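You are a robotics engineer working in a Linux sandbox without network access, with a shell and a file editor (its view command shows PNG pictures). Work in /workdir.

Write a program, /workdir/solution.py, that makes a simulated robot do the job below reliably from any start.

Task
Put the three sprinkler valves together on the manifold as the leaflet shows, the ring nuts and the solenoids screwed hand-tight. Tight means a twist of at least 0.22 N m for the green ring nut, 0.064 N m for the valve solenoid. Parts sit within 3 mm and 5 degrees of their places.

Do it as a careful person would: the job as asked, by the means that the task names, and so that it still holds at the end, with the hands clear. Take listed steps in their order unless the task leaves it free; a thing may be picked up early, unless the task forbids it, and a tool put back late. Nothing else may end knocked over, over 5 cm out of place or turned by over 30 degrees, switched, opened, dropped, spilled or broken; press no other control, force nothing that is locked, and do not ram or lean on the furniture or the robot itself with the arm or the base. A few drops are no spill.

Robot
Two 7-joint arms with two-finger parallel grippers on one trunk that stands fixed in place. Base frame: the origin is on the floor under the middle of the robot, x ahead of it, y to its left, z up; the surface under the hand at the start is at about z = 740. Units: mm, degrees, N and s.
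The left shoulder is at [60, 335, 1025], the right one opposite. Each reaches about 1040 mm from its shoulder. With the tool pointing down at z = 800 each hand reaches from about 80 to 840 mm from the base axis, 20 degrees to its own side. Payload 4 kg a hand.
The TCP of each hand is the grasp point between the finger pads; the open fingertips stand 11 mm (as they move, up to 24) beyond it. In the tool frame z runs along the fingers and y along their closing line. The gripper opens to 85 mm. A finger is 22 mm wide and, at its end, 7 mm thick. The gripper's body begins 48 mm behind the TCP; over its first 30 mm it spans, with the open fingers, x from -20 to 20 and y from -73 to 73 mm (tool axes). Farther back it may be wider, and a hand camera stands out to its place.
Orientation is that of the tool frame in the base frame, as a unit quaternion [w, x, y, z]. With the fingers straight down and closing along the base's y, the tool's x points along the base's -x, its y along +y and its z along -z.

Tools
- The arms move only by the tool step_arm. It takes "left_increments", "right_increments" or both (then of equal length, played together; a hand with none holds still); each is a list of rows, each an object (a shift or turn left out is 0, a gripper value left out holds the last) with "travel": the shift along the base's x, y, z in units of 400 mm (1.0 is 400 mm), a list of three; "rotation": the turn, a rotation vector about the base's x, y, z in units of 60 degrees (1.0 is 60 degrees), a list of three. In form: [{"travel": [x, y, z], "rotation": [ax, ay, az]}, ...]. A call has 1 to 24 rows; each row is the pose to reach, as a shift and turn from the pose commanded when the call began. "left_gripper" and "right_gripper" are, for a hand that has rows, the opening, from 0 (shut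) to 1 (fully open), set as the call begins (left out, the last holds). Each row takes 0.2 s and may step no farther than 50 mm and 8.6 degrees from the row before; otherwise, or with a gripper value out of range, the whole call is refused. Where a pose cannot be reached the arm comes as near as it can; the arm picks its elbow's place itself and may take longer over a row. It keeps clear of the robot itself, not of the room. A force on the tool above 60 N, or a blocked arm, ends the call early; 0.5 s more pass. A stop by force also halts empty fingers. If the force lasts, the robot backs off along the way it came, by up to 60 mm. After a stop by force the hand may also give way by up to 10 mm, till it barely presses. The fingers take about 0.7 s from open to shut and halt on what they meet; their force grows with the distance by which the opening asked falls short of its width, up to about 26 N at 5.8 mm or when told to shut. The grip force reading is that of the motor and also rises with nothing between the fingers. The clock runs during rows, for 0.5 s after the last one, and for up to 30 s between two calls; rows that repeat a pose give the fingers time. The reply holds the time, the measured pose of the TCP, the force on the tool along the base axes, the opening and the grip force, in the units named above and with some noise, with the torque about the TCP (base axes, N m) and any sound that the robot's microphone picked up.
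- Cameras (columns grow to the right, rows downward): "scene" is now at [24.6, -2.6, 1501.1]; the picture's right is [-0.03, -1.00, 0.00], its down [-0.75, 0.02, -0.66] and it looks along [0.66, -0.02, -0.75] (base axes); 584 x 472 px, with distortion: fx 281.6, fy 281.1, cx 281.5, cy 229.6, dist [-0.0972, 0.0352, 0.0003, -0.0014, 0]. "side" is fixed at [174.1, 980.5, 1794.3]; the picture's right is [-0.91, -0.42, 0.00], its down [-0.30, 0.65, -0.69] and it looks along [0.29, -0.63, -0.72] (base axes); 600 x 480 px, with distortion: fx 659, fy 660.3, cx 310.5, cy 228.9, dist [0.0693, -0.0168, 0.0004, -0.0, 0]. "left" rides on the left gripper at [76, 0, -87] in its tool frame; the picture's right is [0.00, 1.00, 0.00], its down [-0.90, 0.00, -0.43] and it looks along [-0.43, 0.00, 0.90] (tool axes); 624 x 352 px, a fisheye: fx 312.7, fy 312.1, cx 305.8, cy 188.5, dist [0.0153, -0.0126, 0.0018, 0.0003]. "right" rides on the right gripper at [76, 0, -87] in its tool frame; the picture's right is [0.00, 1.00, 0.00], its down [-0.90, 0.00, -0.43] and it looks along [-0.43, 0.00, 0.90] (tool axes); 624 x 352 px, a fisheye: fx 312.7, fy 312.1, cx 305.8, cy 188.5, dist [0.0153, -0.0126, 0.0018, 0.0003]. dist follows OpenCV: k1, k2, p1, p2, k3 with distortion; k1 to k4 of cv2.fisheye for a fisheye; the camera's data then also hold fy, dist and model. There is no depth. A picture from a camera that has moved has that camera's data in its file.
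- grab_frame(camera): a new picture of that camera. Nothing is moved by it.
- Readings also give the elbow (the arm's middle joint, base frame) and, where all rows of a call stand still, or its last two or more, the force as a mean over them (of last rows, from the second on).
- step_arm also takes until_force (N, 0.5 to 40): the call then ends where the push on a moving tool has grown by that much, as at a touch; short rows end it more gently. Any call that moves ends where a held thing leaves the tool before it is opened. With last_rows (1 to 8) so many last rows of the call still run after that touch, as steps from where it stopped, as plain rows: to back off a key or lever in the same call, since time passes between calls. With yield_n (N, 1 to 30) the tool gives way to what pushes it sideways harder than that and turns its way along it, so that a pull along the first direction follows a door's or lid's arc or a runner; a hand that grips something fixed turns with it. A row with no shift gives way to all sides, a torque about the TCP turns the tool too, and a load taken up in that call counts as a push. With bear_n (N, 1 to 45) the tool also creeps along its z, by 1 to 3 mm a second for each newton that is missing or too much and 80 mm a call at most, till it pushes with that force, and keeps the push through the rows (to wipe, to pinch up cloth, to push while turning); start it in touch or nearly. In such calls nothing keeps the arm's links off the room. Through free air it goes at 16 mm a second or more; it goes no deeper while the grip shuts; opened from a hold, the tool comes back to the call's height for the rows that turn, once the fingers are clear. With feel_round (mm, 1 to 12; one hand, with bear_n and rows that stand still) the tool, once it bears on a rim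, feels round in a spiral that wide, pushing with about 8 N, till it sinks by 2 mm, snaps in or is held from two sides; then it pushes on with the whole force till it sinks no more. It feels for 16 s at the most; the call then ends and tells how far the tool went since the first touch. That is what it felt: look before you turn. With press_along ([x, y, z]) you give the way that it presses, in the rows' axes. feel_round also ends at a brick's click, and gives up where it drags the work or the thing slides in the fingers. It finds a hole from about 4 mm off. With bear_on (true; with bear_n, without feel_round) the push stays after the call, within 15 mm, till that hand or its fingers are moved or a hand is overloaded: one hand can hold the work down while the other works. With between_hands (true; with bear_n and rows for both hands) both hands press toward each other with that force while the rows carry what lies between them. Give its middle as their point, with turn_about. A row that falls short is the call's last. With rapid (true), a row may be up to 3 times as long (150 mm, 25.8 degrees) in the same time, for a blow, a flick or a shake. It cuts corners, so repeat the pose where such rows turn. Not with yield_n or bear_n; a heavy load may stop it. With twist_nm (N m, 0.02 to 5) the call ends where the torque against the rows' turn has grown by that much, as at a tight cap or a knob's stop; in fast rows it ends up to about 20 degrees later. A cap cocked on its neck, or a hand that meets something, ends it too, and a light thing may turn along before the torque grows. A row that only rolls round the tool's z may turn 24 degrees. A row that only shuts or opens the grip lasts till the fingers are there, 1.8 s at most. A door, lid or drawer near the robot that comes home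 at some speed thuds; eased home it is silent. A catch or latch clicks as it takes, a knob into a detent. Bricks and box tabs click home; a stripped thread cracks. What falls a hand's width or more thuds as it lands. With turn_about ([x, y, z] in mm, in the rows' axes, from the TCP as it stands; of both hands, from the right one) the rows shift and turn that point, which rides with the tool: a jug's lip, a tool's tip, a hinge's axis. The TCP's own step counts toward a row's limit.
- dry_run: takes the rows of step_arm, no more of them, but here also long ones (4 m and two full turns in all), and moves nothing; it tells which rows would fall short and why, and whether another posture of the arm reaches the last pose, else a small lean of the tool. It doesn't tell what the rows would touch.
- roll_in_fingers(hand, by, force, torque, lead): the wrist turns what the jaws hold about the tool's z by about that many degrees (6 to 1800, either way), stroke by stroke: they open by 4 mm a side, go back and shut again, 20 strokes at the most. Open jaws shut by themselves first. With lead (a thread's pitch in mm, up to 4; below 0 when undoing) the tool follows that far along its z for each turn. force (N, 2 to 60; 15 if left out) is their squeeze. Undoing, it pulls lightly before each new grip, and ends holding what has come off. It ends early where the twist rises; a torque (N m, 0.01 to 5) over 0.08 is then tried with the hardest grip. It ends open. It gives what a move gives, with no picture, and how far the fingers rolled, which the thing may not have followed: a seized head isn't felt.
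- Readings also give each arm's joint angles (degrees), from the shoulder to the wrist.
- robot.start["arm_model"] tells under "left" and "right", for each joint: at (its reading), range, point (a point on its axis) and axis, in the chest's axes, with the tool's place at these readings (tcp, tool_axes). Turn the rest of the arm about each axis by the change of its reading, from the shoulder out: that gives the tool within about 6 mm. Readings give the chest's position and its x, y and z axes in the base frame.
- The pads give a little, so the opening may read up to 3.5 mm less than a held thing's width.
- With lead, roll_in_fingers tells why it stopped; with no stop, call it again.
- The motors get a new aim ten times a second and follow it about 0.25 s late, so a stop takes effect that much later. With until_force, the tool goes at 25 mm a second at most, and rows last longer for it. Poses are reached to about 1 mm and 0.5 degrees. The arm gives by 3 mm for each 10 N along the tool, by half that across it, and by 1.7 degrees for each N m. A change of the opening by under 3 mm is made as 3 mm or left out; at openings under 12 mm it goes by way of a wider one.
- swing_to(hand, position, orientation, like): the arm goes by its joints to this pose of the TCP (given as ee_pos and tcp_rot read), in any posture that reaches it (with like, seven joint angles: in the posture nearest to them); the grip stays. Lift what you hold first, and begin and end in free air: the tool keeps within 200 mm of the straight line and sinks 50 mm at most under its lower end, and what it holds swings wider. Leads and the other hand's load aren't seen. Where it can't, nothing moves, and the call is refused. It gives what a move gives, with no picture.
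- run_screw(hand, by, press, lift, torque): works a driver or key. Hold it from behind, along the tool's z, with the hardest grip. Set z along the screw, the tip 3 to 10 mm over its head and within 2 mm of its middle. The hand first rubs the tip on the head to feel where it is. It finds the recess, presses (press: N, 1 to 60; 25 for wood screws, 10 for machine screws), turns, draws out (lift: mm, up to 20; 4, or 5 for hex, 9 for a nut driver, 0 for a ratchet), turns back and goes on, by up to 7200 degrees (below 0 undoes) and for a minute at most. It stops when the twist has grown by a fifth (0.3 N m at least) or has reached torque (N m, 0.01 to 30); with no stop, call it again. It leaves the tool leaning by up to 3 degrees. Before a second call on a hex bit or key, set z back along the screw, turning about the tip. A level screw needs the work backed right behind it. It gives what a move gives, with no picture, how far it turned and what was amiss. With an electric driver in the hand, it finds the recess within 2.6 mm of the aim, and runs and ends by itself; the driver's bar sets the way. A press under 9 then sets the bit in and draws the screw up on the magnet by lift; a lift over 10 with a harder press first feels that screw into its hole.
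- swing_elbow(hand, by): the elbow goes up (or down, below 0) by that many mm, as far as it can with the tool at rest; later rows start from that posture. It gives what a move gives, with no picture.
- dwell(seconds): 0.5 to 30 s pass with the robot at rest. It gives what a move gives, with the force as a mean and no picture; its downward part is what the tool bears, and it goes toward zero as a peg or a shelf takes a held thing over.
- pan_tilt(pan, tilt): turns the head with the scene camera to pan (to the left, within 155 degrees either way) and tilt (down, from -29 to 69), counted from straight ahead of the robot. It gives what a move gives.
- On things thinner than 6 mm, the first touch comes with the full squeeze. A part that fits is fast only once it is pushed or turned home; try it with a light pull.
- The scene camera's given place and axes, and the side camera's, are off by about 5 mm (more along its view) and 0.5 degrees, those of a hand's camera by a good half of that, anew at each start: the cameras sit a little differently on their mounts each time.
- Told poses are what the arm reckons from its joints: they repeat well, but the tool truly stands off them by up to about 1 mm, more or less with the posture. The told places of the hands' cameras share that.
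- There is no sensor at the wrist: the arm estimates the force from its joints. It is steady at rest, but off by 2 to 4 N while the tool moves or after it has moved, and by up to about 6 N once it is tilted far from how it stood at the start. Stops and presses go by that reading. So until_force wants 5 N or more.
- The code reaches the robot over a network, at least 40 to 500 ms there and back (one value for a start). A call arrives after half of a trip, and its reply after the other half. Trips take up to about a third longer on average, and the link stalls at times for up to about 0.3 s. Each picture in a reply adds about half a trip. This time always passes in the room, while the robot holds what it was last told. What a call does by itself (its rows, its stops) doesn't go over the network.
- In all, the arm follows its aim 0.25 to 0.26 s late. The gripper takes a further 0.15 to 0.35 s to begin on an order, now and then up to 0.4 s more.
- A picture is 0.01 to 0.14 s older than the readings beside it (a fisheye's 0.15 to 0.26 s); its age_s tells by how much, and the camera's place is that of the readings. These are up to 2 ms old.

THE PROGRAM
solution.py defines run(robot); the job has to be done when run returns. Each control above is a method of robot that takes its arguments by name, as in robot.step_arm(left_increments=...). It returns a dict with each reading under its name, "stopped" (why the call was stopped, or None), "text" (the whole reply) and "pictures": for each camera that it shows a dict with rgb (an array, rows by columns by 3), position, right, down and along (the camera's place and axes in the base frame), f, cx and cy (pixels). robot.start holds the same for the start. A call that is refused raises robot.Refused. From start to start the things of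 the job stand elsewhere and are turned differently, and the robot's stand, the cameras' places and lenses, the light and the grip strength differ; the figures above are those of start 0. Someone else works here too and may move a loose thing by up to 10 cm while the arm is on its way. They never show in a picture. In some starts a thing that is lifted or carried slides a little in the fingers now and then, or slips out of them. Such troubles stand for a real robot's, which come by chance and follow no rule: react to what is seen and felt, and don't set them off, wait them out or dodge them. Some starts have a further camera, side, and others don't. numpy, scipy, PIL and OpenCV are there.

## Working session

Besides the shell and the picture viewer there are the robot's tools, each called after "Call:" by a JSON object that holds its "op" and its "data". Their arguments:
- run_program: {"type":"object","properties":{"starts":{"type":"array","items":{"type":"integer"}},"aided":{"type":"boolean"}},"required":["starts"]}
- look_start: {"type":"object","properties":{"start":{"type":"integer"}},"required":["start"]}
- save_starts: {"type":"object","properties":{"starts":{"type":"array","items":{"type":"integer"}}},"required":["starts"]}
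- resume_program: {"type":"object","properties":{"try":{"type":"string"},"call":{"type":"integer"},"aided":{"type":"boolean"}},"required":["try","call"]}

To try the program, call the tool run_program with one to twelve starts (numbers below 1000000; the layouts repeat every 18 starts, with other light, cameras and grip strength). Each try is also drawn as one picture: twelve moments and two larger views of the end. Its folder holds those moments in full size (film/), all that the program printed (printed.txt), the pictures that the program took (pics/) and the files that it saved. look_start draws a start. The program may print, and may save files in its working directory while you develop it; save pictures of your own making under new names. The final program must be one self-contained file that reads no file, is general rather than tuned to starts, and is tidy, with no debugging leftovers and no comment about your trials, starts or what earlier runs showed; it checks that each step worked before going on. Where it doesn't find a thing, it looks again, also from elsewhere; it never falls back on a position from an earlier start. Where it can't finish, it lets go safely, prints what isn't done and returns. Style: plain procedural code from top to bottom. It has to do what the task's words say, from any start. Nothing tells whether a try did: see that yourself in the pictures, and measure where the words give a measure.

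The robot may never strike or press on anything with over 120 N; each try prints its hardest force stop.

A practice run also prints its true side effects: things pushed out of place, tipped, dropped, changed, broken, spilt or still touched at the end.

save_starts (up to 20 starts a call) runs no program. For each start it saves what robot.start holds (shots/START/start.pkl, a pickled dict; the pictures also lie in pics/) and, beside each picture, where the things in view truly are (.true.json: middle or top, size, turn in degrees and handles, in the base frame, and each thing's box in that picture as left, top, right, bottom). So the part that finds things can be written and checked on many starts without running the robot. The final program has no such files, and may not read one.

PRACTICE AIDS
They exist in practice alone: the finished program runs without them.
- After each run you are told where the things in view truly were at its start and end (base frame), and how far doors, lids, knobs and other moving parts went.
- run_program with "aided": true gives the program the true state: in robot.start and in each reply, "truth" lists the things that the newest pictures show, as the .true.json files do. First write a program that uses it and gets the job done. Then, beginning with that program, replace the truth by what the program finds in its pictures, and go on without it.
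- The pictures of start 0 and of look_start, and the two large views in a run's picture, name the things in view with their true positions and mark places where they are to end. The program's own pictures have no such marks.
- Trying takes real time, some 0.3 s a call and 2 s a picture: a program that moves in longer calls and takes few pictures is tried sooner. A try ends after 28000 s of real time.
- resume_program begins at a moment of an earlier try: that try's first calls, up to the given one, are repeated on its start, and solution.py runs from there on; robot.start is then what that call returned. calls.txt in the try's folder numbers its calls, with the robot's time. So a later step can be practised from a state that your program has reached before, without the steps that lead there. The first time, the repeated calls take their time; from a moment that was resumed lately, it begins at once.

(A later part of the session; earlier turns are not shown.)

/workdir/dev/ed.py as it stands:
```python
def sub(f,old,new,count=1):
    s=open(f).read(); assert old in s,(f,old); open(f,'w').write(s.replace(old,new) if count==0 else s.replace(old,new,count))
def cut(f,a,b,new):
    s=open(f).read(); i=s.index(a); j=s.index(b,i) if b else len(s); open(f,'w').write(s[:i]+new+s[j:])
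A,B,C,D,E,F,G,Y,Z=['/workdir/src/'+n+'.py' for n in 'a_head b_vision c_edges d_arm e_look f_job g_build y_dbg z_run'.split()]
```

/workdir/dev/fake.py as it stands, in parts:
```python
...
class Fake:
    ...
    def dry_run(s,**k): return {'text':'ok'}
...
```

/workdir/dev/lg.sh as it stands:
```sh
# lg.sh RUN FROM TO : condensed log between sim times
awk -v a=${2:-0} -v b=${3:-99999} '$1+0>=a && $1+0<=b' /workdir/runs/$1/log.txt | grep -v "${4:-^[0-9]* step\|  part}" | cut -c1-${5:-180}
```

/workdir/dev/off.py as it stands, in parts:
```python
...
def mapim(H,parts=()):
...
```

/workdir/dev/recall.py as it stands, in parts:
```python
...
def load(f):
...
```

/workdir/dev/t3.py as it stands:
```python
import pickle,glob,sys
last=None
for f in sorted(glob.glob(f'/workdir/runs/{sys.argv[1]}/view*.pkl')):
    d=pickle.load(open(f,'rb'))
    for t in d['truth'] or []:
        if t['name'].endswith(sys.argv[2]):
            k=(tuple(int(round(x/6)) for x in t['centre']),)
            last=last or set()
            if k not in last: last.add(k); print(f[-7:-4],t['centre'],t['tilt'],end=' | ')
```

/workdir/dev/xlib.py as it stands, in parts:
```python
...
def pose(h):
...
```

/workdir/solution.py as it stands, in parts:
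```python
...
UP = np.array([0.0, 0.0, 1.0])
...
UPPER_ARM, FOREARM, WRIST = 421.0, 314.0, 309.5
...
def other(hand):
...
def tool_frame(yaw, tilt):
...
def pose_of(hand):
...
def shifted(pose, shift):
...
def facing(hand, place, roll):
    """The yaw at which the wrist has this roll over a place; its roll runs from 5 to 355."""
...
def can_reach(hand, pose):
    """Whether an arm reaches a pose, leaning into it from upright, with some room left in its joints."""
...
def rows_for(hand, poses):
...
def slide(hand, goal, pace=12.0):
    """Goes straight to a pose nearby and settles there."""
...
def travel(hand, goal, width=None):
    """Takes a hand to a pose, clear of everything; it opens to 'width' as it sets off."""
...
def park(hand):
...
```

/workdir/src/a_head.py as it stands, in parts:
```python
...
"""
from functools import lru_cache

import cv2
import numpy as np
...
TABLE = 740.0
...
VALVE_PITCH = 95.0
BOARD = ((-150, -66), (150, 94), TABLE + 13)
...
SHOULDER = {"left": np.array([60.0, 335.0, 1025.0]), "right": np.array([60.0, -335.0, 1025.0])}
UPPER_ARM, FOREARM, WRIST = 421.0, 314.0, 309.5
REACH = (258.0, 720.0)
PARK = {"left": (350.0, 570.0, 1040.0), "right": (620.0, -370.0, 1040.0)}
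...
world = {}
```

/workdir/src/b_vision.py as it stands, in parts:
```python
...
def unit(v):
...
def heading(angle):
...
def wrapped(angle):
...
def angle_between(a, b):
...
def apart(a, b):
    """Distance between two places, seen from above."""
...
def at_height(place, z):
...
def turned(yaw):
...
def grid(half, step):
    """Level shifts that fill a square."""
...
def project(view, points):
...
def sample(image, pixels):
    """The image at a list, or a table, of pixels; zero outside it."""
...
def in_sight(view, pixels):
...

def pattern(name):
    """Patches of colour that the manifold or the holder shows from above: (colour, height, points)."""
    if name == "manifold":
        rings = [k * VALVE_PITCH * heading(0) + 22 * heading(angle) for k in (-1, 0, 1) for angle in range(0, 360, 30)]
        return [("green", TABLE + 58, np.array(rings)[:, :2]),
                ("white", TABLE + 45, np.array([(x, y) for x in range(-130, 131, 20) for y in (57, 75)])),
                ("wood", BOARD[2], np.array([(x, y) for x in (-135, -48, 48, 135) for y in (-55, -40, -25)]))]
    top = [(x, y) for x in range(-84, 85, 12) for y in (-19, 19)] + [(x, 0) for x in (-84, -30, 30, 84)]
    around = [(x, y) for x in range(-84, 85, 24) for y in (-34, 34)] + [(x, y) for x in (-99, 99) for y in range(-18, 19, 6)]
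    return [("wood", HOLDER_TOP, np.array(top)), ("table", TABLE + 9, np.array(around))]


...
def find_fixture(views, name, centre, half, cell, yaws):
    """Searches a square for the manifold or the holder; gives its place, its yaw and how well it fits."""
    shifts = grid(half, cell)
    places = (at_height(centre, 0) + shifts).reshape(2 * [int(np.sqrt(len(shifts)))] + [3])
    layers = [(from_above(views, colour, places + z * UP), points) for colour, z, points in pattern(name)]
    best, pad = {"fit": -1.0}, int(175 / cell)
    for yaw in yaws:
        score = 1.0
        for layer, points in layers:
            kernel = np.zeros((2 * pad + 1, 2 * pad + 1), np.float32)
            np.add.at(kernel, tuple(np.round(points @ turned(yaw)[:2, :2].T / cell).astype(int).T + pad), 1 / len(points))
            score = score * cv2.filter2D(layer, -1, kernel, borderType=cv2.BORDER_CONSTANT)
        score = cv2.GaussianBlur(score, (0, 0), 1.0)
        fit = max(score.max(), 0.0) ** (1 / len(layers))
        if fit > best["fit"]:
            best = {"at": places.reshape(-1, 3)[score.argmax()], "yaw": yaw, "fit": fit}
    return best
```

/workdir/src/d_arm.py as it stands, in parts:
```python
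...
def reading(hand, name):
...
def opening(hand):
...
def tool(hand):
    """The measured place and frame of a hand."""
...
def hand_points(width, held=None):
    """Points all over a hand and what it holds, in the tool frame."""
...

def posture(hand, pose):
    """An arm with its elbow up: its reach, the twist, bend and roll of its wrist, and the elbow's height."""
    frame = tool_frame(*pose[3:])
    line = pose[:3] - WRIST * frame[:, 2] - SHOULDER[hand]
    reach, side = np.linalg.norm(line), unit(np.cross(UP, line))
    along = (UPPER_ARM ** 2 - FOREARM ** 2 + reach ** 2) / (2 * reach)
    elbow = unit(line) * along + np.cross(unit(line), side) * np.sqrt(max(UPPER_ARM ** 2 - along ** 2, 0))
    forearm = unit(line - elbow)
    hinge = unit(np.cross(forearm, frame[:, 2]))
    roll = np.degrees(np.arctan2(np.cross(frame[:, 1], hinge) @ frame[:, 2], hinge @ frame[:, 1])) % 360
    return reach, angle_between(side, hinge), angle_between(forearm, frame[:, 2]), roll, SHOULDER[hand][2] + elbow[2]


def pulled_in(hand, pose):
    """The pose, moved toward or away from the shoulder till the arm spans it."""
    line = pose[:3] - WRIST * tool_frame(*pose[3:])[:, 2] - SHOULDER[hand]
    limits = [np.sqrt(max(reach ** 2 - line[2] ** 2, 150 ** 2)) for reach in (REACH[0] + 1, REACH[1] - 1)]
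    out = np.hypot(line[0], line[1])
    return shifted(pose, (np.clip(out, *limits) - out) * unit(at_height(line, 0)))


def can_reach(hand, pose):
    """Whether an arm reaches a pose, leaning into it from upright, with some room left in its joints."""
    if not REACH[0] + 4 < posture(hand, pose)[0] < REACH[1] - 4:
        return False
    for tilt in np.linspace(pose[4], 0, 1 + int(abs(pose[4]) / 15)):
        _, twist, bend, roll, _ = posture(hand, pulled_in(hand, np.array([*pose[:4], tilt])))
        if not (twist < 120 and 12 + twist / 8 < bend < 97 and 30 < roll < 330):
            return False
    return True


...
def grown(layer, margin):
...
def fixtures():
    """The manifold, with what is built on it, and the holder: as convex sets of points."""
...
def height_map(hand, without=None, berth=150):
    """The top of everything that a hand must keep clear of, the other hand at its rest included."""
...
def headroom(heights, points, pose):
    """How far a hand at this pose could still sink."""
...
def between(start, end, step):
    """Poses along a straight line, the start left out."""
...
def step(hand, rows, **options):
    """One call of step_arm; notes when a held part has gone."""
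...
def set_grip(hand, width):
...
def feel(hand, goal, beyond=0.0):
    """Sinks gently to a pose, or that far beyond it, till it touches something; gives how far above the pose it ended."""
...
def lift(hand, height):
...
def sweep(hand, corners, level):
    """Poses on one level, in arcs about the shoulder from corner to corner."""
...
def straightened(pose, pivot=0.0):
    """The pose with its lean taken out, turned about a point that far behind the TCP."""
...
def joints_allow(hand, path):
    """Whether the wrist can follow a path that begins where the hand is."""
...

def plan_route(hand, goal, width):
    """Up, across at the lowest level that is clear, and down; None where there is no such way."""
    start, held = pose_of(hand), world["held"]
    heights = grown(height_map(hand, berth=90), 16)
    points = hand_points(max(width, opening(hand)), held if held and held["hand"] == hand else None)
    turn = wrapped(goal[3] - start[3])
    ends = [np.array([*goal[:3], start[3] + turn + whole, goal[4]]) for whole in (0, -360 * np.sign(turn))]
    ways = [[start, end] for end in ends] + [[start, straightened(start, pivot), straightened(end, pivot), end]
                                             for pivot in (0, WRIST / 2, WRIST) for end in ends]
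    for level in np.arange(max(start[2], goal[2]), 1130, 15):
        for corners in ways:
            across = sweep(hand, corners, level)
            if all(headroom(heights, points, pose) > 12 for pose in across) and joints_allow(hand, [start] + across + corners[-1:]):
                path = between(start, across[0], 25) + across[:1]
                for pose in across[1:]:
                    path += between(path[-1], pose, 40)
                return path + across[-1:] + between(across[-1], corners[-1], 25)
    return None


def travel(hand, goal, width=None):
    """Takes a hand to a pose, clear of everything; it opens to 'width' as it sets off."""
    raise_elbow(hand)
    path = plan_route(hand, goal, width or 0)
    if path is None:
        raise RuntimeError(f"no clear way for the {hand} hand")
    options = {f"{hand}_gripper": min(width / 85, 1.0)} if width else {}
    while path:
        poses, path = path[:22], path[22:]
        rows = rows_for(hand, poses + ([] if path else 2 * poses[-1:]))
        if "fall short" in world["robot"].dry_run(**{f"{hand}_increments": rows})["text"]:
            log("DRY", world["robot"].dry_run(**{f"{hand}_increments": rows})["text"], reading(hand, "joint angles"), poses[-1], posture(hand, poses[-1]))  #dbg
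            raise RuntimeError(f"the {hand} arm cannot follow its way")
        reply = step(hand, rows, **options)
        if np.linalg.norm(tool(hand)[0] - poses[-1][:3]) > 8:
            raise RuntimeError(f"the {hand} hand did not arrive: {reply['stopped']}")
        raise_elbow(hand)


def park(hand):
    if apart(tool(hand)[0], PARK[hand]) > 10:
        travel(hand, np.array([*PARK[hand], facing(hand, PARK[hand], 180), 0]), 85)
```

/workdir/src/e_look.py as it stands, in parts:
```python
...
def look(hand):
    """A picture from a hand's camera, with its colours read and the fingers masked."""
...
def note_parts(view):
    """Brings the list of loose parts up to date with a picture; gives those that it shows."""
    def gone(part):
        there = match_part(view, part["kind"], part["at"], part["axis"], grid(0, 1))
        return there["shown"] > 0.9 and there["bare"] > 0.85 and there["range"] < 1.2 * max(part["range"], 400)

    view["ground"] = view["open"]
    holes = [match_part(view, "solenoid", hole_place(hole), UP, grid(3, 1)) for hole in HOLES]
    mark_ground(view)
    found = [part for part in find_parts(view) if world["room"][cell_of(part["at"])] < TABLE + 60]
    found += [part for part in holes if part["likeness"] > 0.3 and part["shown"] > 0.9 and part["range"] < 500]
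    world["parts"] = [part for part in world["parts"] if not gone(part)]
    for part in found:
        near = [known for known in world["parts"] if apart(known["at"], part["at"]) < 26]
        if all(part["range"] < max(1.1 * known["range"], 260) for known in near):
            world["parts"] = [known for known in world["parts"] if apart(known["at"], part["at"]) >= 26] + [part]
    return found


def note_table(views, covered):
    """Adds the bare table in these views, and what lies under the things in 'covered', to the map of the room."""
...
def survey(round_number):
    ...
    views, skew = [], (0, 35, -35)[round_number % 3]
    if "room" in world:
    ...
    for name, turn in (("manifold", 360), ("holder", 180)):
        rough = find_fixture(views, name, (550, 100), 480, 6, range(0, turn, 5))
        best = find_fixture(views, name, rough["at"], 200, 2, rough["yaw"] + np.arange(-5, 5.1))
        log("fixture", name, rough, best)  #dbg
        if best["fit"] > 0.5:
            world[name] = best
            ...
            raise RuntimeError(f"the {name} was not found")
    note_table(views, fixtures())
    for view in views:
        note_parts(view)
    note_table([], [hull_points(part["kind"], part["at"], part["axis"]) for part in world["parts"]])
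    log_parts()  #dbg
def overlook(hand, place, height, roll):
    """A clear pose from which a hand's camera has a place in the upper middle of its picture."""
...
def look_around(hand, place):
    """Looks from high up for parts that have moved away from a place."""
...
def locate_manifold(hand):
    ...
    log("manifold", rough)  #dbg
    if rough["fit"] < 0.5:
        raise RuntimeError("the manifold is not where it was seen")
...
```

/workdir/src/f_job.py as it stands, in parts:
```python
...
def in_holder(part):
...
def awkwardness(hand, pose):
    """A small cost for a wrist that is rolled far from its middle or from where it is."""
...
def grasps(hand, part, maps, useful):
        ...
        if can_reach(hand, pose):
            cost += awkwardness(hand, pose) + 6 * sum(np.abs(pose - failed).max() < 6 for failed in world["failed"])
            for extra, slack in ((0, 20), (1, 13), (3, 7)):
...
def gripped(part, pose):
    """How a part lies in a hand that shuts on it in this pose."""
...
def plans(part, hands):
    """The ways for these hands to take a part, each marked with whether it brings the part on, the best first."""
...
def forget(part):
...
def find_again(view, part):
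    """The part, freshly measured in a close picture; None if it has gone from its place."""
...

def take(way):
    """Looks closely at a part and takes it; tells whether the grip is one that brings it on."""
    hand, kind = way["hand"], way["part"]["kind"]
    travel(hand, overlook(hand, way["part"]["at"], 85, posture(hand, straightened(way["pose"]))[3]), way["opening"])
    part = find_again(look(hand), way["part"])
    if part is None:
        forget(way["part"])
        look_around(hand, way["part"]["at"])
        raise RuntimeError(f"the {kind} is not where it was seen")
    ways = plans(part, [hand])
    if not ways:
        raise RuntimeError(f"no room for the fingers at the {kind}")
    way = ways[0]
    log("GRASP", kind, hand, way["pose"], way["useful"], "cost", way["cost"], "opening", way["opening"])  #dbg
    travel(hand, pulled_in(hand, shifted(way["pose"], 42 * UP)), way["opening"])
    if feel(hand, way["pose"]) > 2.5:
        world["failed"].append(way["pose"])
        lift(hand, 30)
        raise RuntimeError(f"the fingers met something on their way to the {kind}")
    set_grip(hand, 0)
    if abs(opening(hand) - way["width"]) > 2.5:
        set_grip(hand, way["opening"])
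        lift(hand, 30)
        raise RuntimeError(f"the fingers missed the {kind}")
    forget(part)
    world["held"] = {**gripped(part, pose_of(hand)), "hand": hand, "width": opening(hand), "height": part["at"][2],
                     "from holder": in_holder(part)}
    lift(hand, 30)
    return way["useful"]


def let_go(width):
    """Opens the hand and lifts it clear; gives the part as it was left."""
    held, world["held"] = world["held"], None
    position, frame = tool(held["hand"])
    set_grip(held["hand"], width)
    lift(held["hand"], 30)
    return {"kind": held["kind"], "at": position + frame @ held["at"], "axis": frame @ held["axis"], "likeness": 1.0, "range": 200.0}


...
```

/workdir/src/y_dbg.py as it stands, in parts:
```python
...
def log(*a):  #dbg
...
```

```bash
cd /workdir; ls runs/018_start40/world*; python3 - <<'E'
exec(open('/workdir/dev/recall.py').read().split("if __name__")[0])
W=sorted(glob.glob('/workdir/runs/018_start40/world_*.pkl'))
world.update(pickle.load(open(W[1],'rb')))
for p in world['parts']: print(p['kind'],p['at'],p['likeness'])
ims=[mapim(height_map('right'))]
p=[p for p in world['parts'] if p['kind']=='nut']
if p: print(plans(p[0],SHOULDER))
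world.clear(); world.update(pickle.load(open('/workdir/runs/018_start47/world_0.pkl','rb')))
V=[load(f'/workdir/runs/018_start47/view{n:03d}.pkl') for n in range(1,7)]
print(find_fixture(V,'holder',(440,100),120,2,range(60,121,2)))
P=at_height((550,100),758)+grid(400,1.5); n=int(len(P)**.5); P=P.reshape(n,n,3)
tot=0;w=1e-6
for v in V:
    u=project(v,P); t=in_sight(v,u)*unit(v['position']-P)[...,2]**6
    tot=tot+t[...,None]*sample(v['rgb'].astype('float32'),u); w=w+t
ims.append(np.ascontiguousarray((tot/w[...,None])[::-1,::-1,::-1].astype('uint8')))
ims[1]=cv2.resize(ims[1],(620,620)); cv2.imwrite('dev/m1.png',np.hstack(ims))
E
python3 -c "
import pickle,numpy as np
np.set_printoptions(precision=2,suppress=True)
s=pickle.load(open('/workdir/shots/0/start.pkl','rb'))
for j in s['arm_model']['left']['joints'][:3] if 'joints' in s['arm_model']['left'] else s['arm_model']['left']: print(j)
"
```

```text
runs/018_start40/world_0.pkl
runs/018_start40/world_65.pkl
runs/018_start40/world_71.pkl
runs/018_start40/world_77.pkl
diaphragm [ 481.  -250.4  753. ] 0.5357938603639049
solenoid [408.9 501.6 754. ] 0.5026893852302503
solenoid [426.6  72.6 754. ] 0.4260835288231073
{'at': array([464., 100.,   0.]), 'yaw': 90, 'fit': np.float32(0.7578263)}
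at
range
point
axis
slides
tcp
tool_axes
```

View /workdir/dev/m1.png

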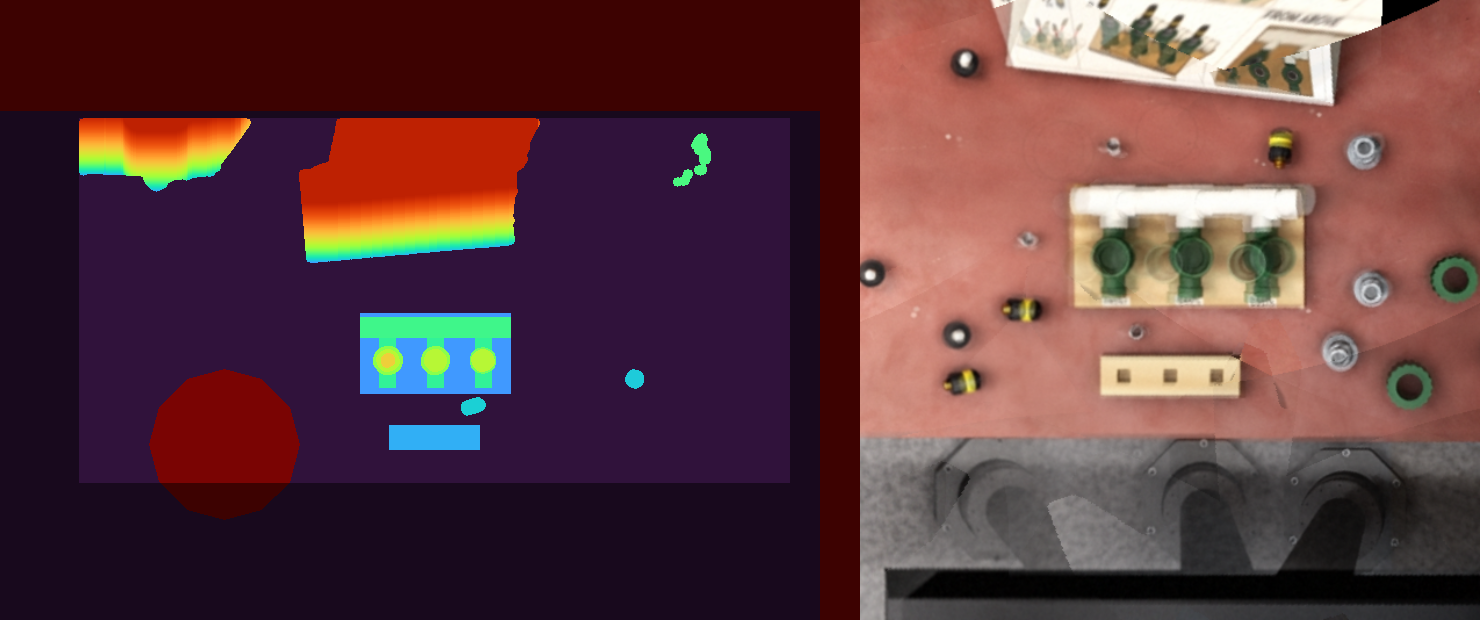

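```bash
cd /workdir; python3 - <<'E'
exec(open('/workdir/dev/ed.py').read())
cut(B,'def pattern(name):','    top = [(x, y) for x','''def pattern(name):
    """Patches of colour that the manifold or the holder shows from above: (colour, height, points)."""
    if name == "manifold":
        valves = []
        for valve, count in enumerate(world["built"]):
            colour, z, size = (3 * [("green", 60, 22)] + [("grey", 72, 16)] + 2 * [("green", 72, 24)])[count]
            ring = np.array([(valve - 1) * VALVE_PITCH * heading(0) + size * heading(angle) for angle in range(0, 360, 20)])
            valves.append((colour, TABLE + z, ring[:, :2]))
        return valves + [("white", TABLE + 45, np.array([(x, y) for x in range(-130, 131, 20) for y in (57, 75)])),
                         ("wood", BOARD[2], np.array([(x, y) for x in (-135, -48, 48, 135) for y in (-55, -40, -25)]))]
''')
sub(B,'''    best, pad = {"fit": -1.0}, int(175 / cell)
    for yaw in yaws:
        score = 1.0
''','''    best, pad, room = {"fit": -1.0}, int(175 / cell), np.ones(places.shape[:2], np.float32)
    if name == "holder":
        across = (places - world["manifold"]["at"]) @ turned(world["manifold"]["yaw"])
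        room[(abs(across[..., 0]) < BOARD[1][0]) & (across[..., 1] > BOARD[0][1]) & (across[..., 1] < BOARD[1][1])] = 0
    for yaw in yaws:
        score = room
''')
sub(E,'''        if all(part["range"] < max(1.1 * known["range"], 260) for known in near):''','''        if all(1.1 * trust(part) > trust(known) for known in near):''')
sub(E,'''    def gone(part):''','''    def trust(part):
        return part["shown"] ** 4 / max(part["range"], 260)

    def gone(part):''')
sub(F,'"likeness": 1.0, "range": 200.0}','"likeness": 1.0,\n            "shown": 1.0, "range": 400.0}')
sub(E,'''    note_table(views, fixtures())
''','''    note_table(views, fixtures())
    for part in world["parts"]:
        part["range"] = 700.0
''')
sub(E,'rough = find_fixture(views, name, (550, 100), 480, 6, range(0, turn, 5))','rough = find_fixture(views, name, (550, 100), 480, 4, range(0, turn, 4))')
E
cat > dev/t6.py <<'E'
exec(open('/workdir/dev/recall.py').read().split("if __name__")[0])
for s in range(36,48):
    world.clear(); world['built']=[0,0,0]; o=[]; t0=time.time()
    V=[load(f'/workdir/runs/018_start{s}/view{n:03d}.pkl') for n in range(1,7)]
    for name,turn in (("manifold", 360), ("holder", 180)):
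        rough = find_fixture(V, name, (550, 100), 480, 4, range(0, turn, 4))
        world[name]=b= find_fixture(V, name, rough["at"], 200, 2, rough["yaw"] + np.arange(-5, 5.1)); o.append(f"{b['at'][:2]} {b['yaw']} {rough['fit']:.2f} {b['fit']:.2f}")
    t0=time.time()-t0; fits=[]
    import re
    L=open(f'/workdir/runs/018_start{s}/log.txt').read()
    for n in re.findall(r'VIEW (\d+) \w+\n\d+ manifold',L)[:5]:
        v=load(f'/workdir/runs/018_start{s}/view{int(n):03d}.pkl'); world.update(v['world'])
        r=find_fixture([v], "manifold", world["manifold"]["at"], 280, 2, world["manifold"]["yaw"] + np.arange(-6, 6.1, 1.5)); fits.append(f"{''.join(map(str,world['built']))}:{r['fit']:.2f}")
    print(s,o,round(t0,1),fits)
E
python3 dev/t6.py; python3 -c "
import pickle,numpy as np
np.set_printoptions(precision=2,suppress=True)
s=pickle.load(open('/workdir/shots/0/start.pkl','rb'))['arm_model']['left']
print(np.array(s['point'])[:4],np.array(s['axis'])[:2],s['range'])
"
```

```text
36 ['[566.  64.] 92.0 0.74 0.77', '[366. 102.] 90.0 0.86 0.92'] 2.1 ['000:0.82']
37 ['[468. 200.] 270.0 0.80 0.86', '[314. 204.] 90.0 0.85 0.91'] 2.2 ['000:0.83', '400:0.79']
38 ['[528.  88.] 87.0 0.66 0.72', '[354.  42.] 96.0 0.85 0.92'] 2.0 ['000:0.66', '400:0.65', '500:0.63', '543:0.57']
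39 ['[452. 152.] 262.0 0.83 0.88', '[264. 102.] 90.0 0.90 0.97'] 2.1 ['000:0.86', '400:0.84', '500:0.78', '543:0.80', '544:0.80']
40 ['[514. 148.] 271.0 0.75 0.80', '[364. 150.] 90.0 0.89 0.96'] 2.1 ['000:0.80', '400:0.77', '500:0.71', '543:0.68']
41 ['[414. 246.] 269.0 0.81 0.85', '[294. 190.] 92.0 0.85 0.89'] 2.1 ['000:0.82', '400:0.79']
42 ['[622. 238.] 78.0 0.60 0.63', '[396. 296.] 84.0 0.79 0.86'] 2.1 ['000:0.66', '400:0.66', '500:0.62', '543:0.59', '543:0.59']
43 ['[398. 150.] 267.0 0.79 0.86', '[262. 156.] 91.0 0.86 0.93'] 2.1 ['000:0.83', '400:0.79', '500:0.74']
44 ['[602. 102.] 276.0 0.78 0.83', '[468. 102.] 90.0 0.85 0.91'] 2.1 ['000:0.79', '400:0.74', '500:0.70', '543:0.69', '544:0.70']
45 ['[562.  22.] 271.0 0.75 0.80', '[320.  50.] 90.0 0.86 0.92'] 2.1 ['000:0.75', '400:0.68']
46 ['[484. 108.] 268.0 0.72 0.78', '[364. 100.] 90.0 0.89 0.96'] 2.1 ['000:0.77', '400:0.72', '500:0.66', '543:0.64', '544:0.65']
47 ['[620.  76.] 268.0 0.62 0.66', '[464. 100.] 90.0 0.69 0.76'] 2.1 []
[[  60.   330.  -128.4]
 [  59.9  335.4    0. ]
 [ 105.6  342.9  205.3]
 [ 148.6  338.4  411.3]] [[ 0.    0.   -1.  ]
 [-0.02  1.    0.  ]] [[-175.0, 175.0], [-126.0, 126.0], [-175.0, 175.0], [2.0, 145.0], [-175.0, 175.0], [-117.0, 117.0], [-175.0, 175.0]]
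```

```bash
cd /workdir; sed -i 's/if best\["fit"\] > 0.5:/if best["fit"] > 0.45:/; s/if rough\["fit"\] < 0.5:/if rough["fit"] < 0.4:/' src/e_look.py; cat $(ls src/*.py | grep -v z_run) > solution.py; cat >> solution.py <<'E'

def run(robot):
    world.update({"robot": robot, "reply": robot.start, "mount": {}, "table colour": {}, "parts": [], "held": None, "lost": None, "built": [0, 0, 0]})
    rng = np.random.default_rng(1); out = []
    for hand, s in (("left", 1), ("right", -1)):
        park(other(hand))
        stage = np.array([450, 130 * s, 1060, facing(hand, (450, 130 * s), 180), 0])
        travel(hand, stage)
        slide(hand, shifted(stage, -110 * UP))
        start = pose_of(hand); start[3] = stage[3]
        n = 0
        while n < 260:
            p = np.array([rng.uniform(170, 650), s * rng.uniform(-420, 250), rng.choice([775, 820, 870, 1000])])
            goal = np.array([*p, facing(hand, p, rng.uniform(30, 330)), rng.choice([0, 0, 25, -25, 33, 45, -45, -57, -65])])
            if not can_reach(hand, goal): continue
            w = goal[:3] - WRIST * tool_frame(*goal[3:])[:, 2]
            if w[0] > 330 and abs(w[1]) < 150 or s * w[1] > 250 and w[0] > 100: continue
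            n += 1
            mid = np.array([*(0.5 * (start[:2] + goal[:2])), goal[2], goal[3], 0])
            poses = [start + (mid - start) * k / 8 for k in range(1, 9)] + [mid + (goal - mid) * k / 16 for k in range(1, 17)]
            try: text = robot.dry_run(**{f"{hand}_increments": rows_for(hand, poses)})["text"]
            except robot.Refused as e: text = "REFUSED " + str(e)
            out.append((hand, poses, text, {k: v for k, v in world["reply"].items() if k != "pictures"}))
        slide(hand, stage)
        park(hand)
    pickle.dump(out, open("probe.pkl", "wb"))
E
```

```text
(no output)
```

Call:
{"op": "run_program", "data": {"starts": [0], "aided": true}}

```text
start 0: the program ran to its end; ended at 260 s after 541 calls; force stops 0; side effects: none; picture: runs/019_start0/film.png
truly, at the start (base frame, mm): sprinkler manifold middle [551.0, 62.0, 773.0], turned 92.0 degrees; valve diaphragm middle [514.0, 290.0, 753.0], turned -30.0 degrees; valve spring middle [590.0, 322.0, 749.0], turned -148.0 degrees; valve bonnet middle [345.0, -60.0, 756.0], turned -176.0 degrees; valve diaphragm middle [781.0, 388.0, 753.0], turned 146.0 degrees; valve spring middle [430.0, 165.0, 749.0], turned 166.0 degrees; valve bonnet middle [403.0, -154.0, 756.0], turned -100.0 degrees; valve diaphragm middle [678.0, 109.0, 753.0], turned -14.0 degrees; valve spring middle [656.0, 330.0, 749.0], turned 119.0 degrees; valve bonnet middle [587.0, -146.0, 756.0], turned 110.0 degrees; green ring nut middle [500.0, -233.0, 749.0], turned 78.0 degrees; valve solenoid middle [461.0, -151.0, 754.0], turned -124.0 degrees; green ring nut middle [413.0, -340.0, 749.0], turned 122.0 degrees; valve solenoid middle [404.0, 223.0, 754.0], turned -44.0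 degrees; green ring nut middle [636.0, -281.0, 749.0], turned -90.0 degrees; valve solenoid middle [330.0, 359.0, 754.0], turned -30.0 degrees
truly, at the end (base frame, mm): sprinkler manifold middle [551.0, 62.0, 773.0], turned 92.0 degrees; valve diaphragm middle [514.0, 290.0, 753.0], turned -30.0 degrees; valve spring middle [590.0, 322.0, 749.0], turned -148.0 degrees; valve bonnet middle [345.0, -60.0, 756.0], turned -176.0 degrees; valve diaphragm middle [781.0, 388.0, 753.0], turned 146.0 degrees; valve spring middle [430.0, 165.0, 749.0], turned 166.0 degrees; valve bonnet middle [403.0, -154.0, 756.0], turned -100.0 degrees; valve diaphragm middle [678.0, 109.0, 753.0], turned -14.0 degrees; valve spring middle [656.0, 330.0, 749.0], turned 119.0 degrees; valve bonnet middle [587.0, -146.0, 756.0], turned 110.0 degrees; green ring nut middle [500.0, -233.0, 749.0], turned 78.0 degrees; valve solenoid middle [461.0, -151.0, 754.0], turned -124.0 degrees; green ring nut middle [413.0, -340.0, 749.0], turned 122.0 degrees; valve solenoid middle [404.0, 223.0, 754.0], turned -44.0 degrees; green ring nut middle [636.0, -281.0, 749.0], turned -90.0 degrees; valve solenoid middle [330.0, 359.0, 754.0], turned -30.0 degrees
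```

```bash
cd /workdir; cat > dev/t7.py <<'E'
exec(open('/workdir/dev/off.py').read())
import re,collections
out=pickle.load(open('/workdir/runs/019_start0/probe.pkl','rb'))
def joints(hand,pose):
    frame=tool_frame(*pose[3:]); w=pose[:3]-WRIST*frame[:,2]; line=w-SHOULDER[hand]
    reach,side=np.linalg.norm(line),unit(np.cross(UP,line)); along=(UPPER_ARM**2-FOREARM**2+reach**2)/(2*reach)
    e=SHOULDER[hand]+unit(line)*along+np.cross(unit(line),side)*np.sqrt(max(UPPER_ARM**2-along**2,0))
    return np.array([SHOULDER[hand]-[0,0,290],SHOULDER[hand],e,w,pose[:3]])
def pts(J): return np.array([np.linspace(a,b,25) for a,b in zip(J,J[1:])])
C=collections.Counter(); R=collections.defaultdict(list)
for hand,poses,text,r in out:
    m=re.search(r'\(row (\d+): ([^;]*)',text); why=m[2] if m else 'ok'; k=int(m[1])-1 if m else 24
    C[hand,why]+=1
    world['reply']=r; O=joints(other(hand),pose_of(other(hand))); OP=pts(O)
    def dist(p):
        A=pts(joints(hand,p))[1:]; D=np.linalg.norm(A[:,:,None,None]-OP[None,None],axis=-1); i=np.unravel_index(D.argmin(),D.shape)
        return D.min(),i,A
    if 'other arm' in why:
        d,i,A=dist(poses[k]); R[hand,'arm'].append((round(d),round(dist(poses[k-1])[0]),int(i[0]),int(i[2])))
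    if 'body' in why:
        J=joints(hand,poses[k]); R[hand,'body'].append((np.round(J[2]).astype(int).tolist(),np.round(J[3]).astype(int).tolist(),round(poses[k][4])))
    if why=='ok': R[hand,'ok'].append(round(min(dist(p)[0] for p in poses)))
print(C); print(r['left_elbow'],O[2])
for k in R: print(k,sorted(R[k])[:14] if k[1]=='ok' else sorted(R[k])[::-1][:22])
E
python3 dev/t7.py
```

```text
Counter({('right', 'ok'): 250, ('left', 'ok'): 239, ('left', 'the arm would meet the other arm'): 15, ('right', 'the arm would meet the other arm'): 8, ('left', "the arm would meet the robot's body"): 6, ('right', "the arm would meet the robot's body"): 2})
[130.1, 364.0, 1437.9] [ 116.8  381.  1439.6]
('left', 'ok') [78, 82, 87, 92, 97, 104, 114, 114, 115, 116, 122, 123, 130, 132]
('left', 'arm') [(114, 127, 2, 0), (110, 124, 2, 1), (107, 121, 1, 0), (101, 116, 1, 1), (97, 109, 1, 0), (96, 109, 1, 1), (93, 107, 1, 1), (92, 107, 2, 0), (88, 104, 1, 1), (86, 99, 2, 1), (86, 96, 1, 1), (84, 96, 1, 1), (83, 97, 1, 1), (65, 83, 1, 1), (62, 76, 1, 1)]
('left', 'body') [([180, 57, 1318], [280, -174, 1130], 0), ([179, 38, 1299], [261, -169, 1079], 11), ([169, 46, 1311], [245, -158, 1084], 0), ([36, 160, 1407], [8, -43, 1169], -57), ([30, 187, 1418], [-8, 1, 1169], -57), ([28, 156, 1405], [1, 5, 1131], -65)]
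('right', 'ok') [95, 105, 109, 117, 119, 120, 127, 127, 129, 129, 134, 136, 136, 138]
('right', 'arm') [(109, 124, 1, 1), (106, 122, 1, 1), (104, 118, 2, 1), (96, 115, 1, 1), (90, 102, 1, 1), (88, 107, 1, 0), (81, 103, 1, 1), (48, 68, 1, 1)]
('right', 'body') [([170, -113, 1365], [278, 105, 1166], 17), ([162, -61, 1328], [232, 125, 1084], 0)]
```

```bash
cd /workdir; cat >> dev/t7.py <<'E'
print()
for x0,z0,z1 in ((0,700,1550),(60,700,1550),(25,1400,1550),(0,700,1200),(100,1300,1500)):
    Bp=np.linspace([x0,0,z0],[x0,0,z1],40); ok=[];bad=[]
    for hand,poses,text,r in out:
        m=re.search(r'\(row (\d+): ([^;]*)',text); why=m[2] if m else 'ok'; k=int(m[1])-1 if m else 24
        d=lambda p: round(np.linalg.norm(pts(joints(hand,p))[1:].reshape(-1,1,3)-Bp,axis=-1).min())
        if 'body' in why: bad.append(d(poses[k]))
        if why=='ok': ok.append(min(d(p) for p in poses))
    print(x0,z0,z1,sorted(bad),sorted(ok)[:12],np.percentile(ok,[10,30]))
for hand,poses,text,r in out:
    if 'body' in text:
        k=int(re.search(r'\(row (\d+)',text)[1])-1; print(hand,poses[k],round(posture(hand,poses[k])[3]),k,text[text.index('(row'):][:200])
E
python3 dev/t7.py | tail -14
```

```text
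0 700 1550 [5, 7, 15, 173, 174, 180, 188, 203] [3, 5, 6, 8, 8, 9, 14, 24, 25, 35, 40, 49] [119.6 176. ]
60 700 1550 [14, 24, 29, 117, 118, 124, 133, 149] [2, 3, 4, 4, 6, 6, 6, 6, 6, 6, 6, 7] [ 61.  120.4]
25 1400 1550 [117, 134, 140, 167, 175, 185, 187, 188] [67, 83, 84, 86, 86, 87, 89, 90, 90, 93, 93, 96] [136.8 194.4]
0 700 1200 [3, 7, 18, 188, 188, 191, 201, 231] [13, 14, 32, 34, 35, 49, 53, 57, 58, 61, 63, 65] [126.8 185.4]
100 1300 1500 [80, 81, 87, 96, 96, 113, 122, 123] [3, 5, 7, 12, 13, 13, 13, 14, 15, 15, 15, 15] [ 39.  104.4]
left [ 311.2 -203.7  775.   -34.6   11.2] 42 11 (row 12: the arm would meet the robot's body; short by 6.0 mm and 1.0 degrees; no clear posture reaches the last pose from here; it does with the tool turned by [-17.0, 12.0, -21.0] degrees about the 
left [ 251.1 -122.3 1000.   153.1  -65. ] 327 23 (row 24: the arm would meet the robot's body; short by 7.0 mm and 3.0 degrees; no clear posture reaches the last pose from here; it does with the tool turned by [-9.0, -7.0, -10.0] degrees about the b
left [ 259.6   21.3 1000.   194.3  -57. ] 322 23 (row 24: the arm would meet the robot's body; short by 4.0 mm and 2.0 degrees; no clear posture reaches the last pose from here; it does with the tool turned by [8.0, 2.0, 13.0] degrees about the base
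left [ 244.9 -157.9  775.   -37.1    0. ] 32 19 (row 20: the arm would meet the robot's body; short by 13.0 mm and 0.0 degrees; another posture of the arm reaches the last pose)
left [ 248.5  -41.1 1000.   170.7  -57. ] 318 23 (row 24: the arm would meet the robot's body; short by 10.0 mm and 4.0 degrees; no clear posture reaches the last pose from here; it does with the tool turned by [8.0, -1.0, 13.0] degrees about the ba
left [ 279.5 -173.8  820.   -33.7    0. ] 33 16 (row 17: the arm would meet the robot's body; short by 11.0 mm and 0.0 degrees; another posture of the arm reaches the last pose)
right [357.1 147.3 870.  388.5  16.9] 313 13 (row 14: the arm would meet the robot's body; short by 12.0 mm and 2.0 degrees; another posture of the arm reaches the last pose)
right [231.6 124.5 775.  398.8   0. ] 329 18 (row 19: the arm would meet the robot's body; short by 11.0 mm and 0.0 degrees; another posture of the arm reaches the last pose)
```

```bash
cd /workdir; python3 - <<'E'
exec(open('/workdir/dev/ed.py').read())
cut(D,'def posture(hand, pose):','def pulled_in(','''def arm_joints(hand, pose):
    """Where the shoulder, the elbow, the wrist and the TCP of an arm are, with its elbow up."""
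    line = pose[:3] - WRIST * tool_frame(*pose[3:])[:, 2] - SHOULDER[hand]
    reach, side = np.linalg.norm(line), unit(np.cross(UP, line))
    along = (UPPER_ARM ** 2 - FOREARM ** 2 + reach ** 2) / (2 * reach)
    elbow = unit(line) * along + np.cross(unit(line), side) * np.sqrt(max(UPPER_ARM ** 2 - along ** 2, 0))
    return np.array([SHOULDER[hand], SHOULDER[hand] + elbow, SHOULDER[hand] + line, pose[:3]])


def posture(hand, pose):
    """An arm with its elbow up: its reach, the twist, bend and roll of its wrist, and the elbow's height."""
    frame, (shoulder, elbow, wrist, _) = tool_frame(*pose[3:]), arm_joints(hand, pose)
    forearm, side = unit(wrist - elbow), unit(np.cross(UP, wrist - shoulder))
    hinge = unit(np.cross(forearm, frame[:, 2]))
    roll = np.degrees(np.arctan2(np.cross(frame[:, 1], hinge) @ frame[:, 2], hinge @ frame[:, 1])) % 360
    return np.linalg.norm(wrist - shoulder), angle_between(side, hinge), angle_between(forearm, frame[:, 2]), roll, elbow[2]


def resting_pose(hand):
    return np.array([*PARK[hand], facing(hand, PARK[hand], 180), 0])


@lru_cache(maxsize=None)
def rest_of_robot(hand):
    """Points along the trunk, and along the other arm at its rest."""
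    joints = np.vstack([at_height(SHOULDER[other(hand)], TABLE), arm_joints(other(hand), resting_pose(other(hand)))])
    return np.vstack([np.linspace(joints[:-1], joints[1:], 12).reshape(-1, 3), np.linspace(TABLE * UP, 1550 * UP, 20)])


def clear_of_robot(hand, pose):
    joints = arm_joints(hand, pose)
    links = np.linspace(joints[:-1], joints[1:], 9).reshape(-1, 1, 3)
    return np.sum((links - rest_of_robot(hand)) ** 2, axis=-1).min() > 130 ** 2


''')
sub(D,'''    if not REACH[0] + 4 < posture(hand, pose)[0] < REACH[1] - 4:
        return False''','''    if not (REACH[0] + 4 < posture(hand, pose)[0] < REACH[1] - 4 and clear_of_robot(hand, shifted(pose, 30 * UP))):
        return False''')
cut(D,'def plan_route(','def travel(','''def routes(hand, goal, width):
    """The ways to a pose that are clear of everything: up, across on one level, and down; the shortest first."""
    start, held = pose_of(hand), world["held"]
    heights = grown(height_map(hand, berth=90), 16)
    points = hand_points(max(width, opening(hand)), held if held and held["hand"] == hand else None)
    turn = wrapped(goal[3] - start[3])
    ends = [np.array([*goal[:3], start[3] + turn + whole, goal[4]]) for whole in (0, -360 * np.sign(turn))]
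    ways = [[start, end] for end in ends] + [[start, straightened(start, pivot), straightened(end, pivot), end]
                                             for pivot in (0, WRIST / 2, WRIST) for end in ends]
    low, high = sorted((start[2], goal[2]))
    for level in [*np.arange(high, 1130, 15), *np.arange(high - 40, low - 40, -40).clip(low)]:
        for corners in ways:
            across = sweep(hand, corners, level)
            if (all(headroom(heights, points, pose) > 12 and clear_of_robot(hand, pose) for pose in across[::-1])
                    and joints_allow(hand, [start] + across + corners[-1:])):
                path = between(start, across[0], 25) + across[:1]
                for pose in across[1:]:
                    path += between(path[-1], pose, 40)
                yield path + across[-1:] + between(across[-1], corners[-1], 25)


def can_follow(hand, poses):
    """Asks the robot whether an arm can go along these poses."""
    some = poses[::-1][::len(poses) // 24 + 1][::-1]
    text = world["robot"].dry_run(**{f"{hand}_increments": rows_for(hand, some)})["text"]
    if "fall short" in text: log("DRY", text[text.index("(row"):][:150], len(some), reading(hand, "joint angles"), poses[-1], posture(hand, poses[-1]))  #dbg
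    return "fall short" not in text


def plan_route(hand, goal, width):
    """The best route to a pose that the arm can follow, or None."""
    return next((path for path in islice(routes(hand, goal, width), 0, 24, 3) if can_follow(hand, path)), None)


''')
cut(D,'        rows = rows_for(hand, poses + ([] if path','        if np.linalg.norm(tool(hand)[0] - poses[-1]','''        if not can_follow(hand, poses):
            raise RuntimeError(f"the {hand} arm cannot follow its way")
        reply = step(hand, rows_for(hand, poses + ([] if path else 2 * poses[-1:])), **options)
''')
sub(D,'travel(hand, np.array([*PARK[hand], facing(hand, PARK[hand], 180), 0]), 85)','travel(hand, resting_pose(hand), 85)')
sub(A,'from functools import lru_cache\n','from functools import lru_cache\nfrom itertools import islice\n')
sub(F,'''            cost += awkwardness(hand, pose) + 6 * sum(np.abs(pose - failed).max() < 6 for failed in world["failed"])''','''            failures = [failed for side, failed in world["failed"] if side == hand and apart(failed, pose) < 40]
            cost += awkwardness(hand, pose) + sum(3 + 6 * (abs(wrapped(failed[3:] - pose[3:])).max() < 20) for failed in failures)''')
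cut(F,'def take(way):','def let_go(','''def take(way):
    """Looks closely at a part and takes it; tells whether the grip is one that brings it on."""
    hand, kind, failed = way["hand"], way["part"]["kind"], world["failed"]
    world["failed"] = failed + [(hand, way["pose"])]
    travel(hand, overlook(hand, way["part"]["at"], 85, posture(hand, straightened(way["pose"]))[3]), way["opening"])
    world["failed"] = failed
    part = find_again(look(hand), way["part"])
    if part is None:
        forget(way["part"])
        look_around(hand, way["part"]["at"])
        raise RuntimeError(f"the {kind} is not where it was seen")
    ways = plans(part, [hand])
    if not ways:
        raise RuntimeError(f"no room for the fingers at the {kind}")
    way = ways[0]
    log("GRASP", kind, hand, way["pose"], way["useful"], "cost", way["cost"], "opening", way["opening"])  #dbg
    world["failed"] = failed + [(hand, way["pose"])]
    travel(hand, pulled_in(hand, shifted(way["pose"], 42 * UP)), way["opening"])
    if feel(hand, way["pose"]) > 2.5:
        lift(hand, 30)
        raise RuntimeError(f"the fingers met something on their way to the {kind}")
    set_grip(hand, 0)
    if abs(opening(hand) - way["width"]) > 2.5:
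        set_grip(hand, way["opening"])
        lift(hand, 30)
        raise RuntimeError(f"the fingers missed the {kind}")
    forget(part)
    world["failed"] = failed
    world["held"] = {**gripped(part, pose_of(hand)), "hand": hand, "width": opening(hand), "height": part["at"][2],
                     "from holder": in_holder(part), "slid": 0.0}
    lift(hand, 30)
    return way["useful"]


''')
E
for s in 45 41; do echo == $s; bash dev/lg.sh 018_start$s 350 660 "^[0-9]* step.* $\|  part\|=====\|DRY\|twist\|until_force\|on valve\|CHOICE" 150 | sed -n '/solenoid/,$p' | head -34; python3 dev/t3.py 018_start$s solenoid; echo; done;  grep -B2 "slipped" runs/018_start43/log.txt | cut -c1-150; python3 dev/t3.py 018_start43 nut
```

```text
== 45
395 measured solenoid [ 354.3 -235.2  754. ] coarse [0.43 0.15 0.  ] 112.62 share 0.60 like 0.74 TRUTH d=[-0.31 -0.79  0.  ] tilt 90
395 GRASP solenoid right [ 350.2 -225.2  769.7  -67.4   25. ] True cost 3.46 opening 47.60
409 holder way right 60.00 330 24.84 (601.74, 52.09, 86.89, 327.66, 1161.56)
414 elbow right [ 474.  -296.9 1094. ] 1188.01
417 VIEW 33 right
417 held solenoid shift -0.80 TRUTH in tool d=[-1.07  0.16  0.91] tilt 1
417 holder [315.5  51.1  91.1] 0.00
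417 TROUBLE the holder is not where it was seen
425 elbow right [ 116.2    3.8 1273.9] 1311.46
460 VIEW 34 right
460 measured solenoid [411.7 215.9 754. ] coarse [ 0.34 -0.12  0.  ] -59.00 share 0.66 like 0.85 TRUTH d=[-0.74 -0.94  0.  ] tilt 90
460 GRASP solenoid right [419.2 203.5 768.1 301.  -38. ] True cost 2.33 opening 47.60
474 holder way right -60.00 130 -38.13 (444.06, 55.65, 61.21, 159.81, 1275.44)
476 TROUBLE the solenoid slipped out of the fingers
483 VIEW 35 right
493 VIEW 36 right
493 measured solenoid [266.  167.9 754. ] coarse [-0.02 -0.67  0.  ] 105.66 share 0.53 like 0.85 TRUTH d=[ 0.01 -0.86  0.  ] tilt 90
493 GRASP solenoid right [263.1 178.3 769.7 -74.3  25. ] True cost 3.30 opening 47.60
507 holder way right 60.00 330 25.16 (601.23, 51.92, 86.71, 327.54, 1163.52)
512 elbow right [ 454.  -250.1 1149.8] 1190.15
514 VIEW 37 right
514 held solenoid shift -1.60 TRUTH in tool d=[-1.08 -0.32  0.83] tilt 1
514 holder [315.5  51.1  91.1] 0.00
514 TROUBLE the holder is not where it was seen
522 elbow right [ 221.9  -12.8 1249. ] 1290.23
560 VIEW 38 left
565 VIEW 39 left
565 TROUBLE the solenoid is not where it was seen
576 VIEW 40 left
576 measured solenoid [ 334.  -149.6  754. ] coarse [-0.26  0.41  0.  ] 47.53 share 0.61 like 0.61 TRUTH d=[-1.03 -0.37  0.  ] tilt 90
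576 GRASP solenoid left [ 343.8 -138.9  768.1   47.5  -38. ] True cost 1.47 opening 47.60
582 elbow left [ 430.   268.3 1215. ] 1291.21
594 holder way left 60.00 230 -38.08 (423.35, 45.69, 62.33, 194.49, 1280.76)
602 VIEW 41 left
001 [280.0, 265.0, 754.0] 90 | 001 [266.0, 167.0, 754.0] 90 | 001 [354.0, -236.0, 754.0] 90 | 033 [314.0, 111.0, 807.0] 1 | 034 [411.0, 215.0, 754.0] 90 | 035 [367.0, 289.0, 754.0] 90 | 037 [314.0, 111.0, 808.0] 1 | 038 [333.0, -150.0, 754.0] 90 | 042 [315.0, 109.0, 773.0] 0 | 043 [312.0, 221.0, 754.0] 90 | 
== 41
374 measured solenoid [243.3 175.4 754. ] coarse [-0.42  0.28  0.  ] 39.32 share 0.62 like 0.92 TRUTH d=[-0.32  1.59  0.  ] tilt 90
374 GRASP solenoid right [ 235.2  168.8  770.  -140.7    0. ] False cost 17.54 opening 47.60
387 TROUBLE the solenoid slipped out of the fingers
394 VIEW 32 right
413 VIEW 33 left
417 VIEW 34 left
417 TROUBLE the solenoid is not where it was seen
425 VIEW 35 left
429 VIEW 36 left
429 TROUBLE the solenoid is not where it was seen
450 VIEW 37 right
450 measured solenoid [215.1 181.8 754. ] coarse [0.07 0.22 0.  ] 35.14 share 0.64 like 0.97 TRUTH d=[-0.08  1.22  0.  ] tilt 90
450 GRASP solenoid right [ 225.8  189.3  768.8 -144.9   33. ] True cost 3.67 opening 47.60
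468 holder way right 0.00 170 32.65 (577.53, 59.53, 71.95, 38.61, 1202.63)
468 TROUBLE the right arm cannot follow its way
468 TROUBLE the right arm cannot follow its way
468 TROUBLE the right arm cannot follow its way
468 TROUBLE the right arm cannot follow its way
468 TROUBLE the right arm cannot follow its way
468 TROUBLE the right arm cannot follow its way
468 TROUBLE the right arm cannot follow its way
001 [362.0, 588.0, 754.0] 90 | 001 [243.0, 177.0, 754.0] 90 | 001 [215.0, 42.0, 754.0] 90 | 032 [215.0, 183.0, 754.0] 90 | 
199 step left 6 {} [ 272.6 -227.2  794.  -239.8   -0.1] w 58.50 F [ 0.2  1.  -2.7]  
201 step left 22 {} [ 274.2 -225.4  879.8 -239.8    0. ] w 25.20 F [-0.9  1.  -2.1] stopped in row 6 (left hand): the held thing left the tool; the co
201 TROUBLE the nut slipped out of the fingers
001 [273.0, -228.0, 749.0] 0 | 001 [439.0, -162.0, 749.0] 0 | 001 [607.0, -104.0, 749.0] 0 | 023 [319.0, -118.0, 749.0] 180 | 025 [366.0, 254.0, 863.0] 0 | 026 [406.0, 246.0, 806.0] 0 | 
```

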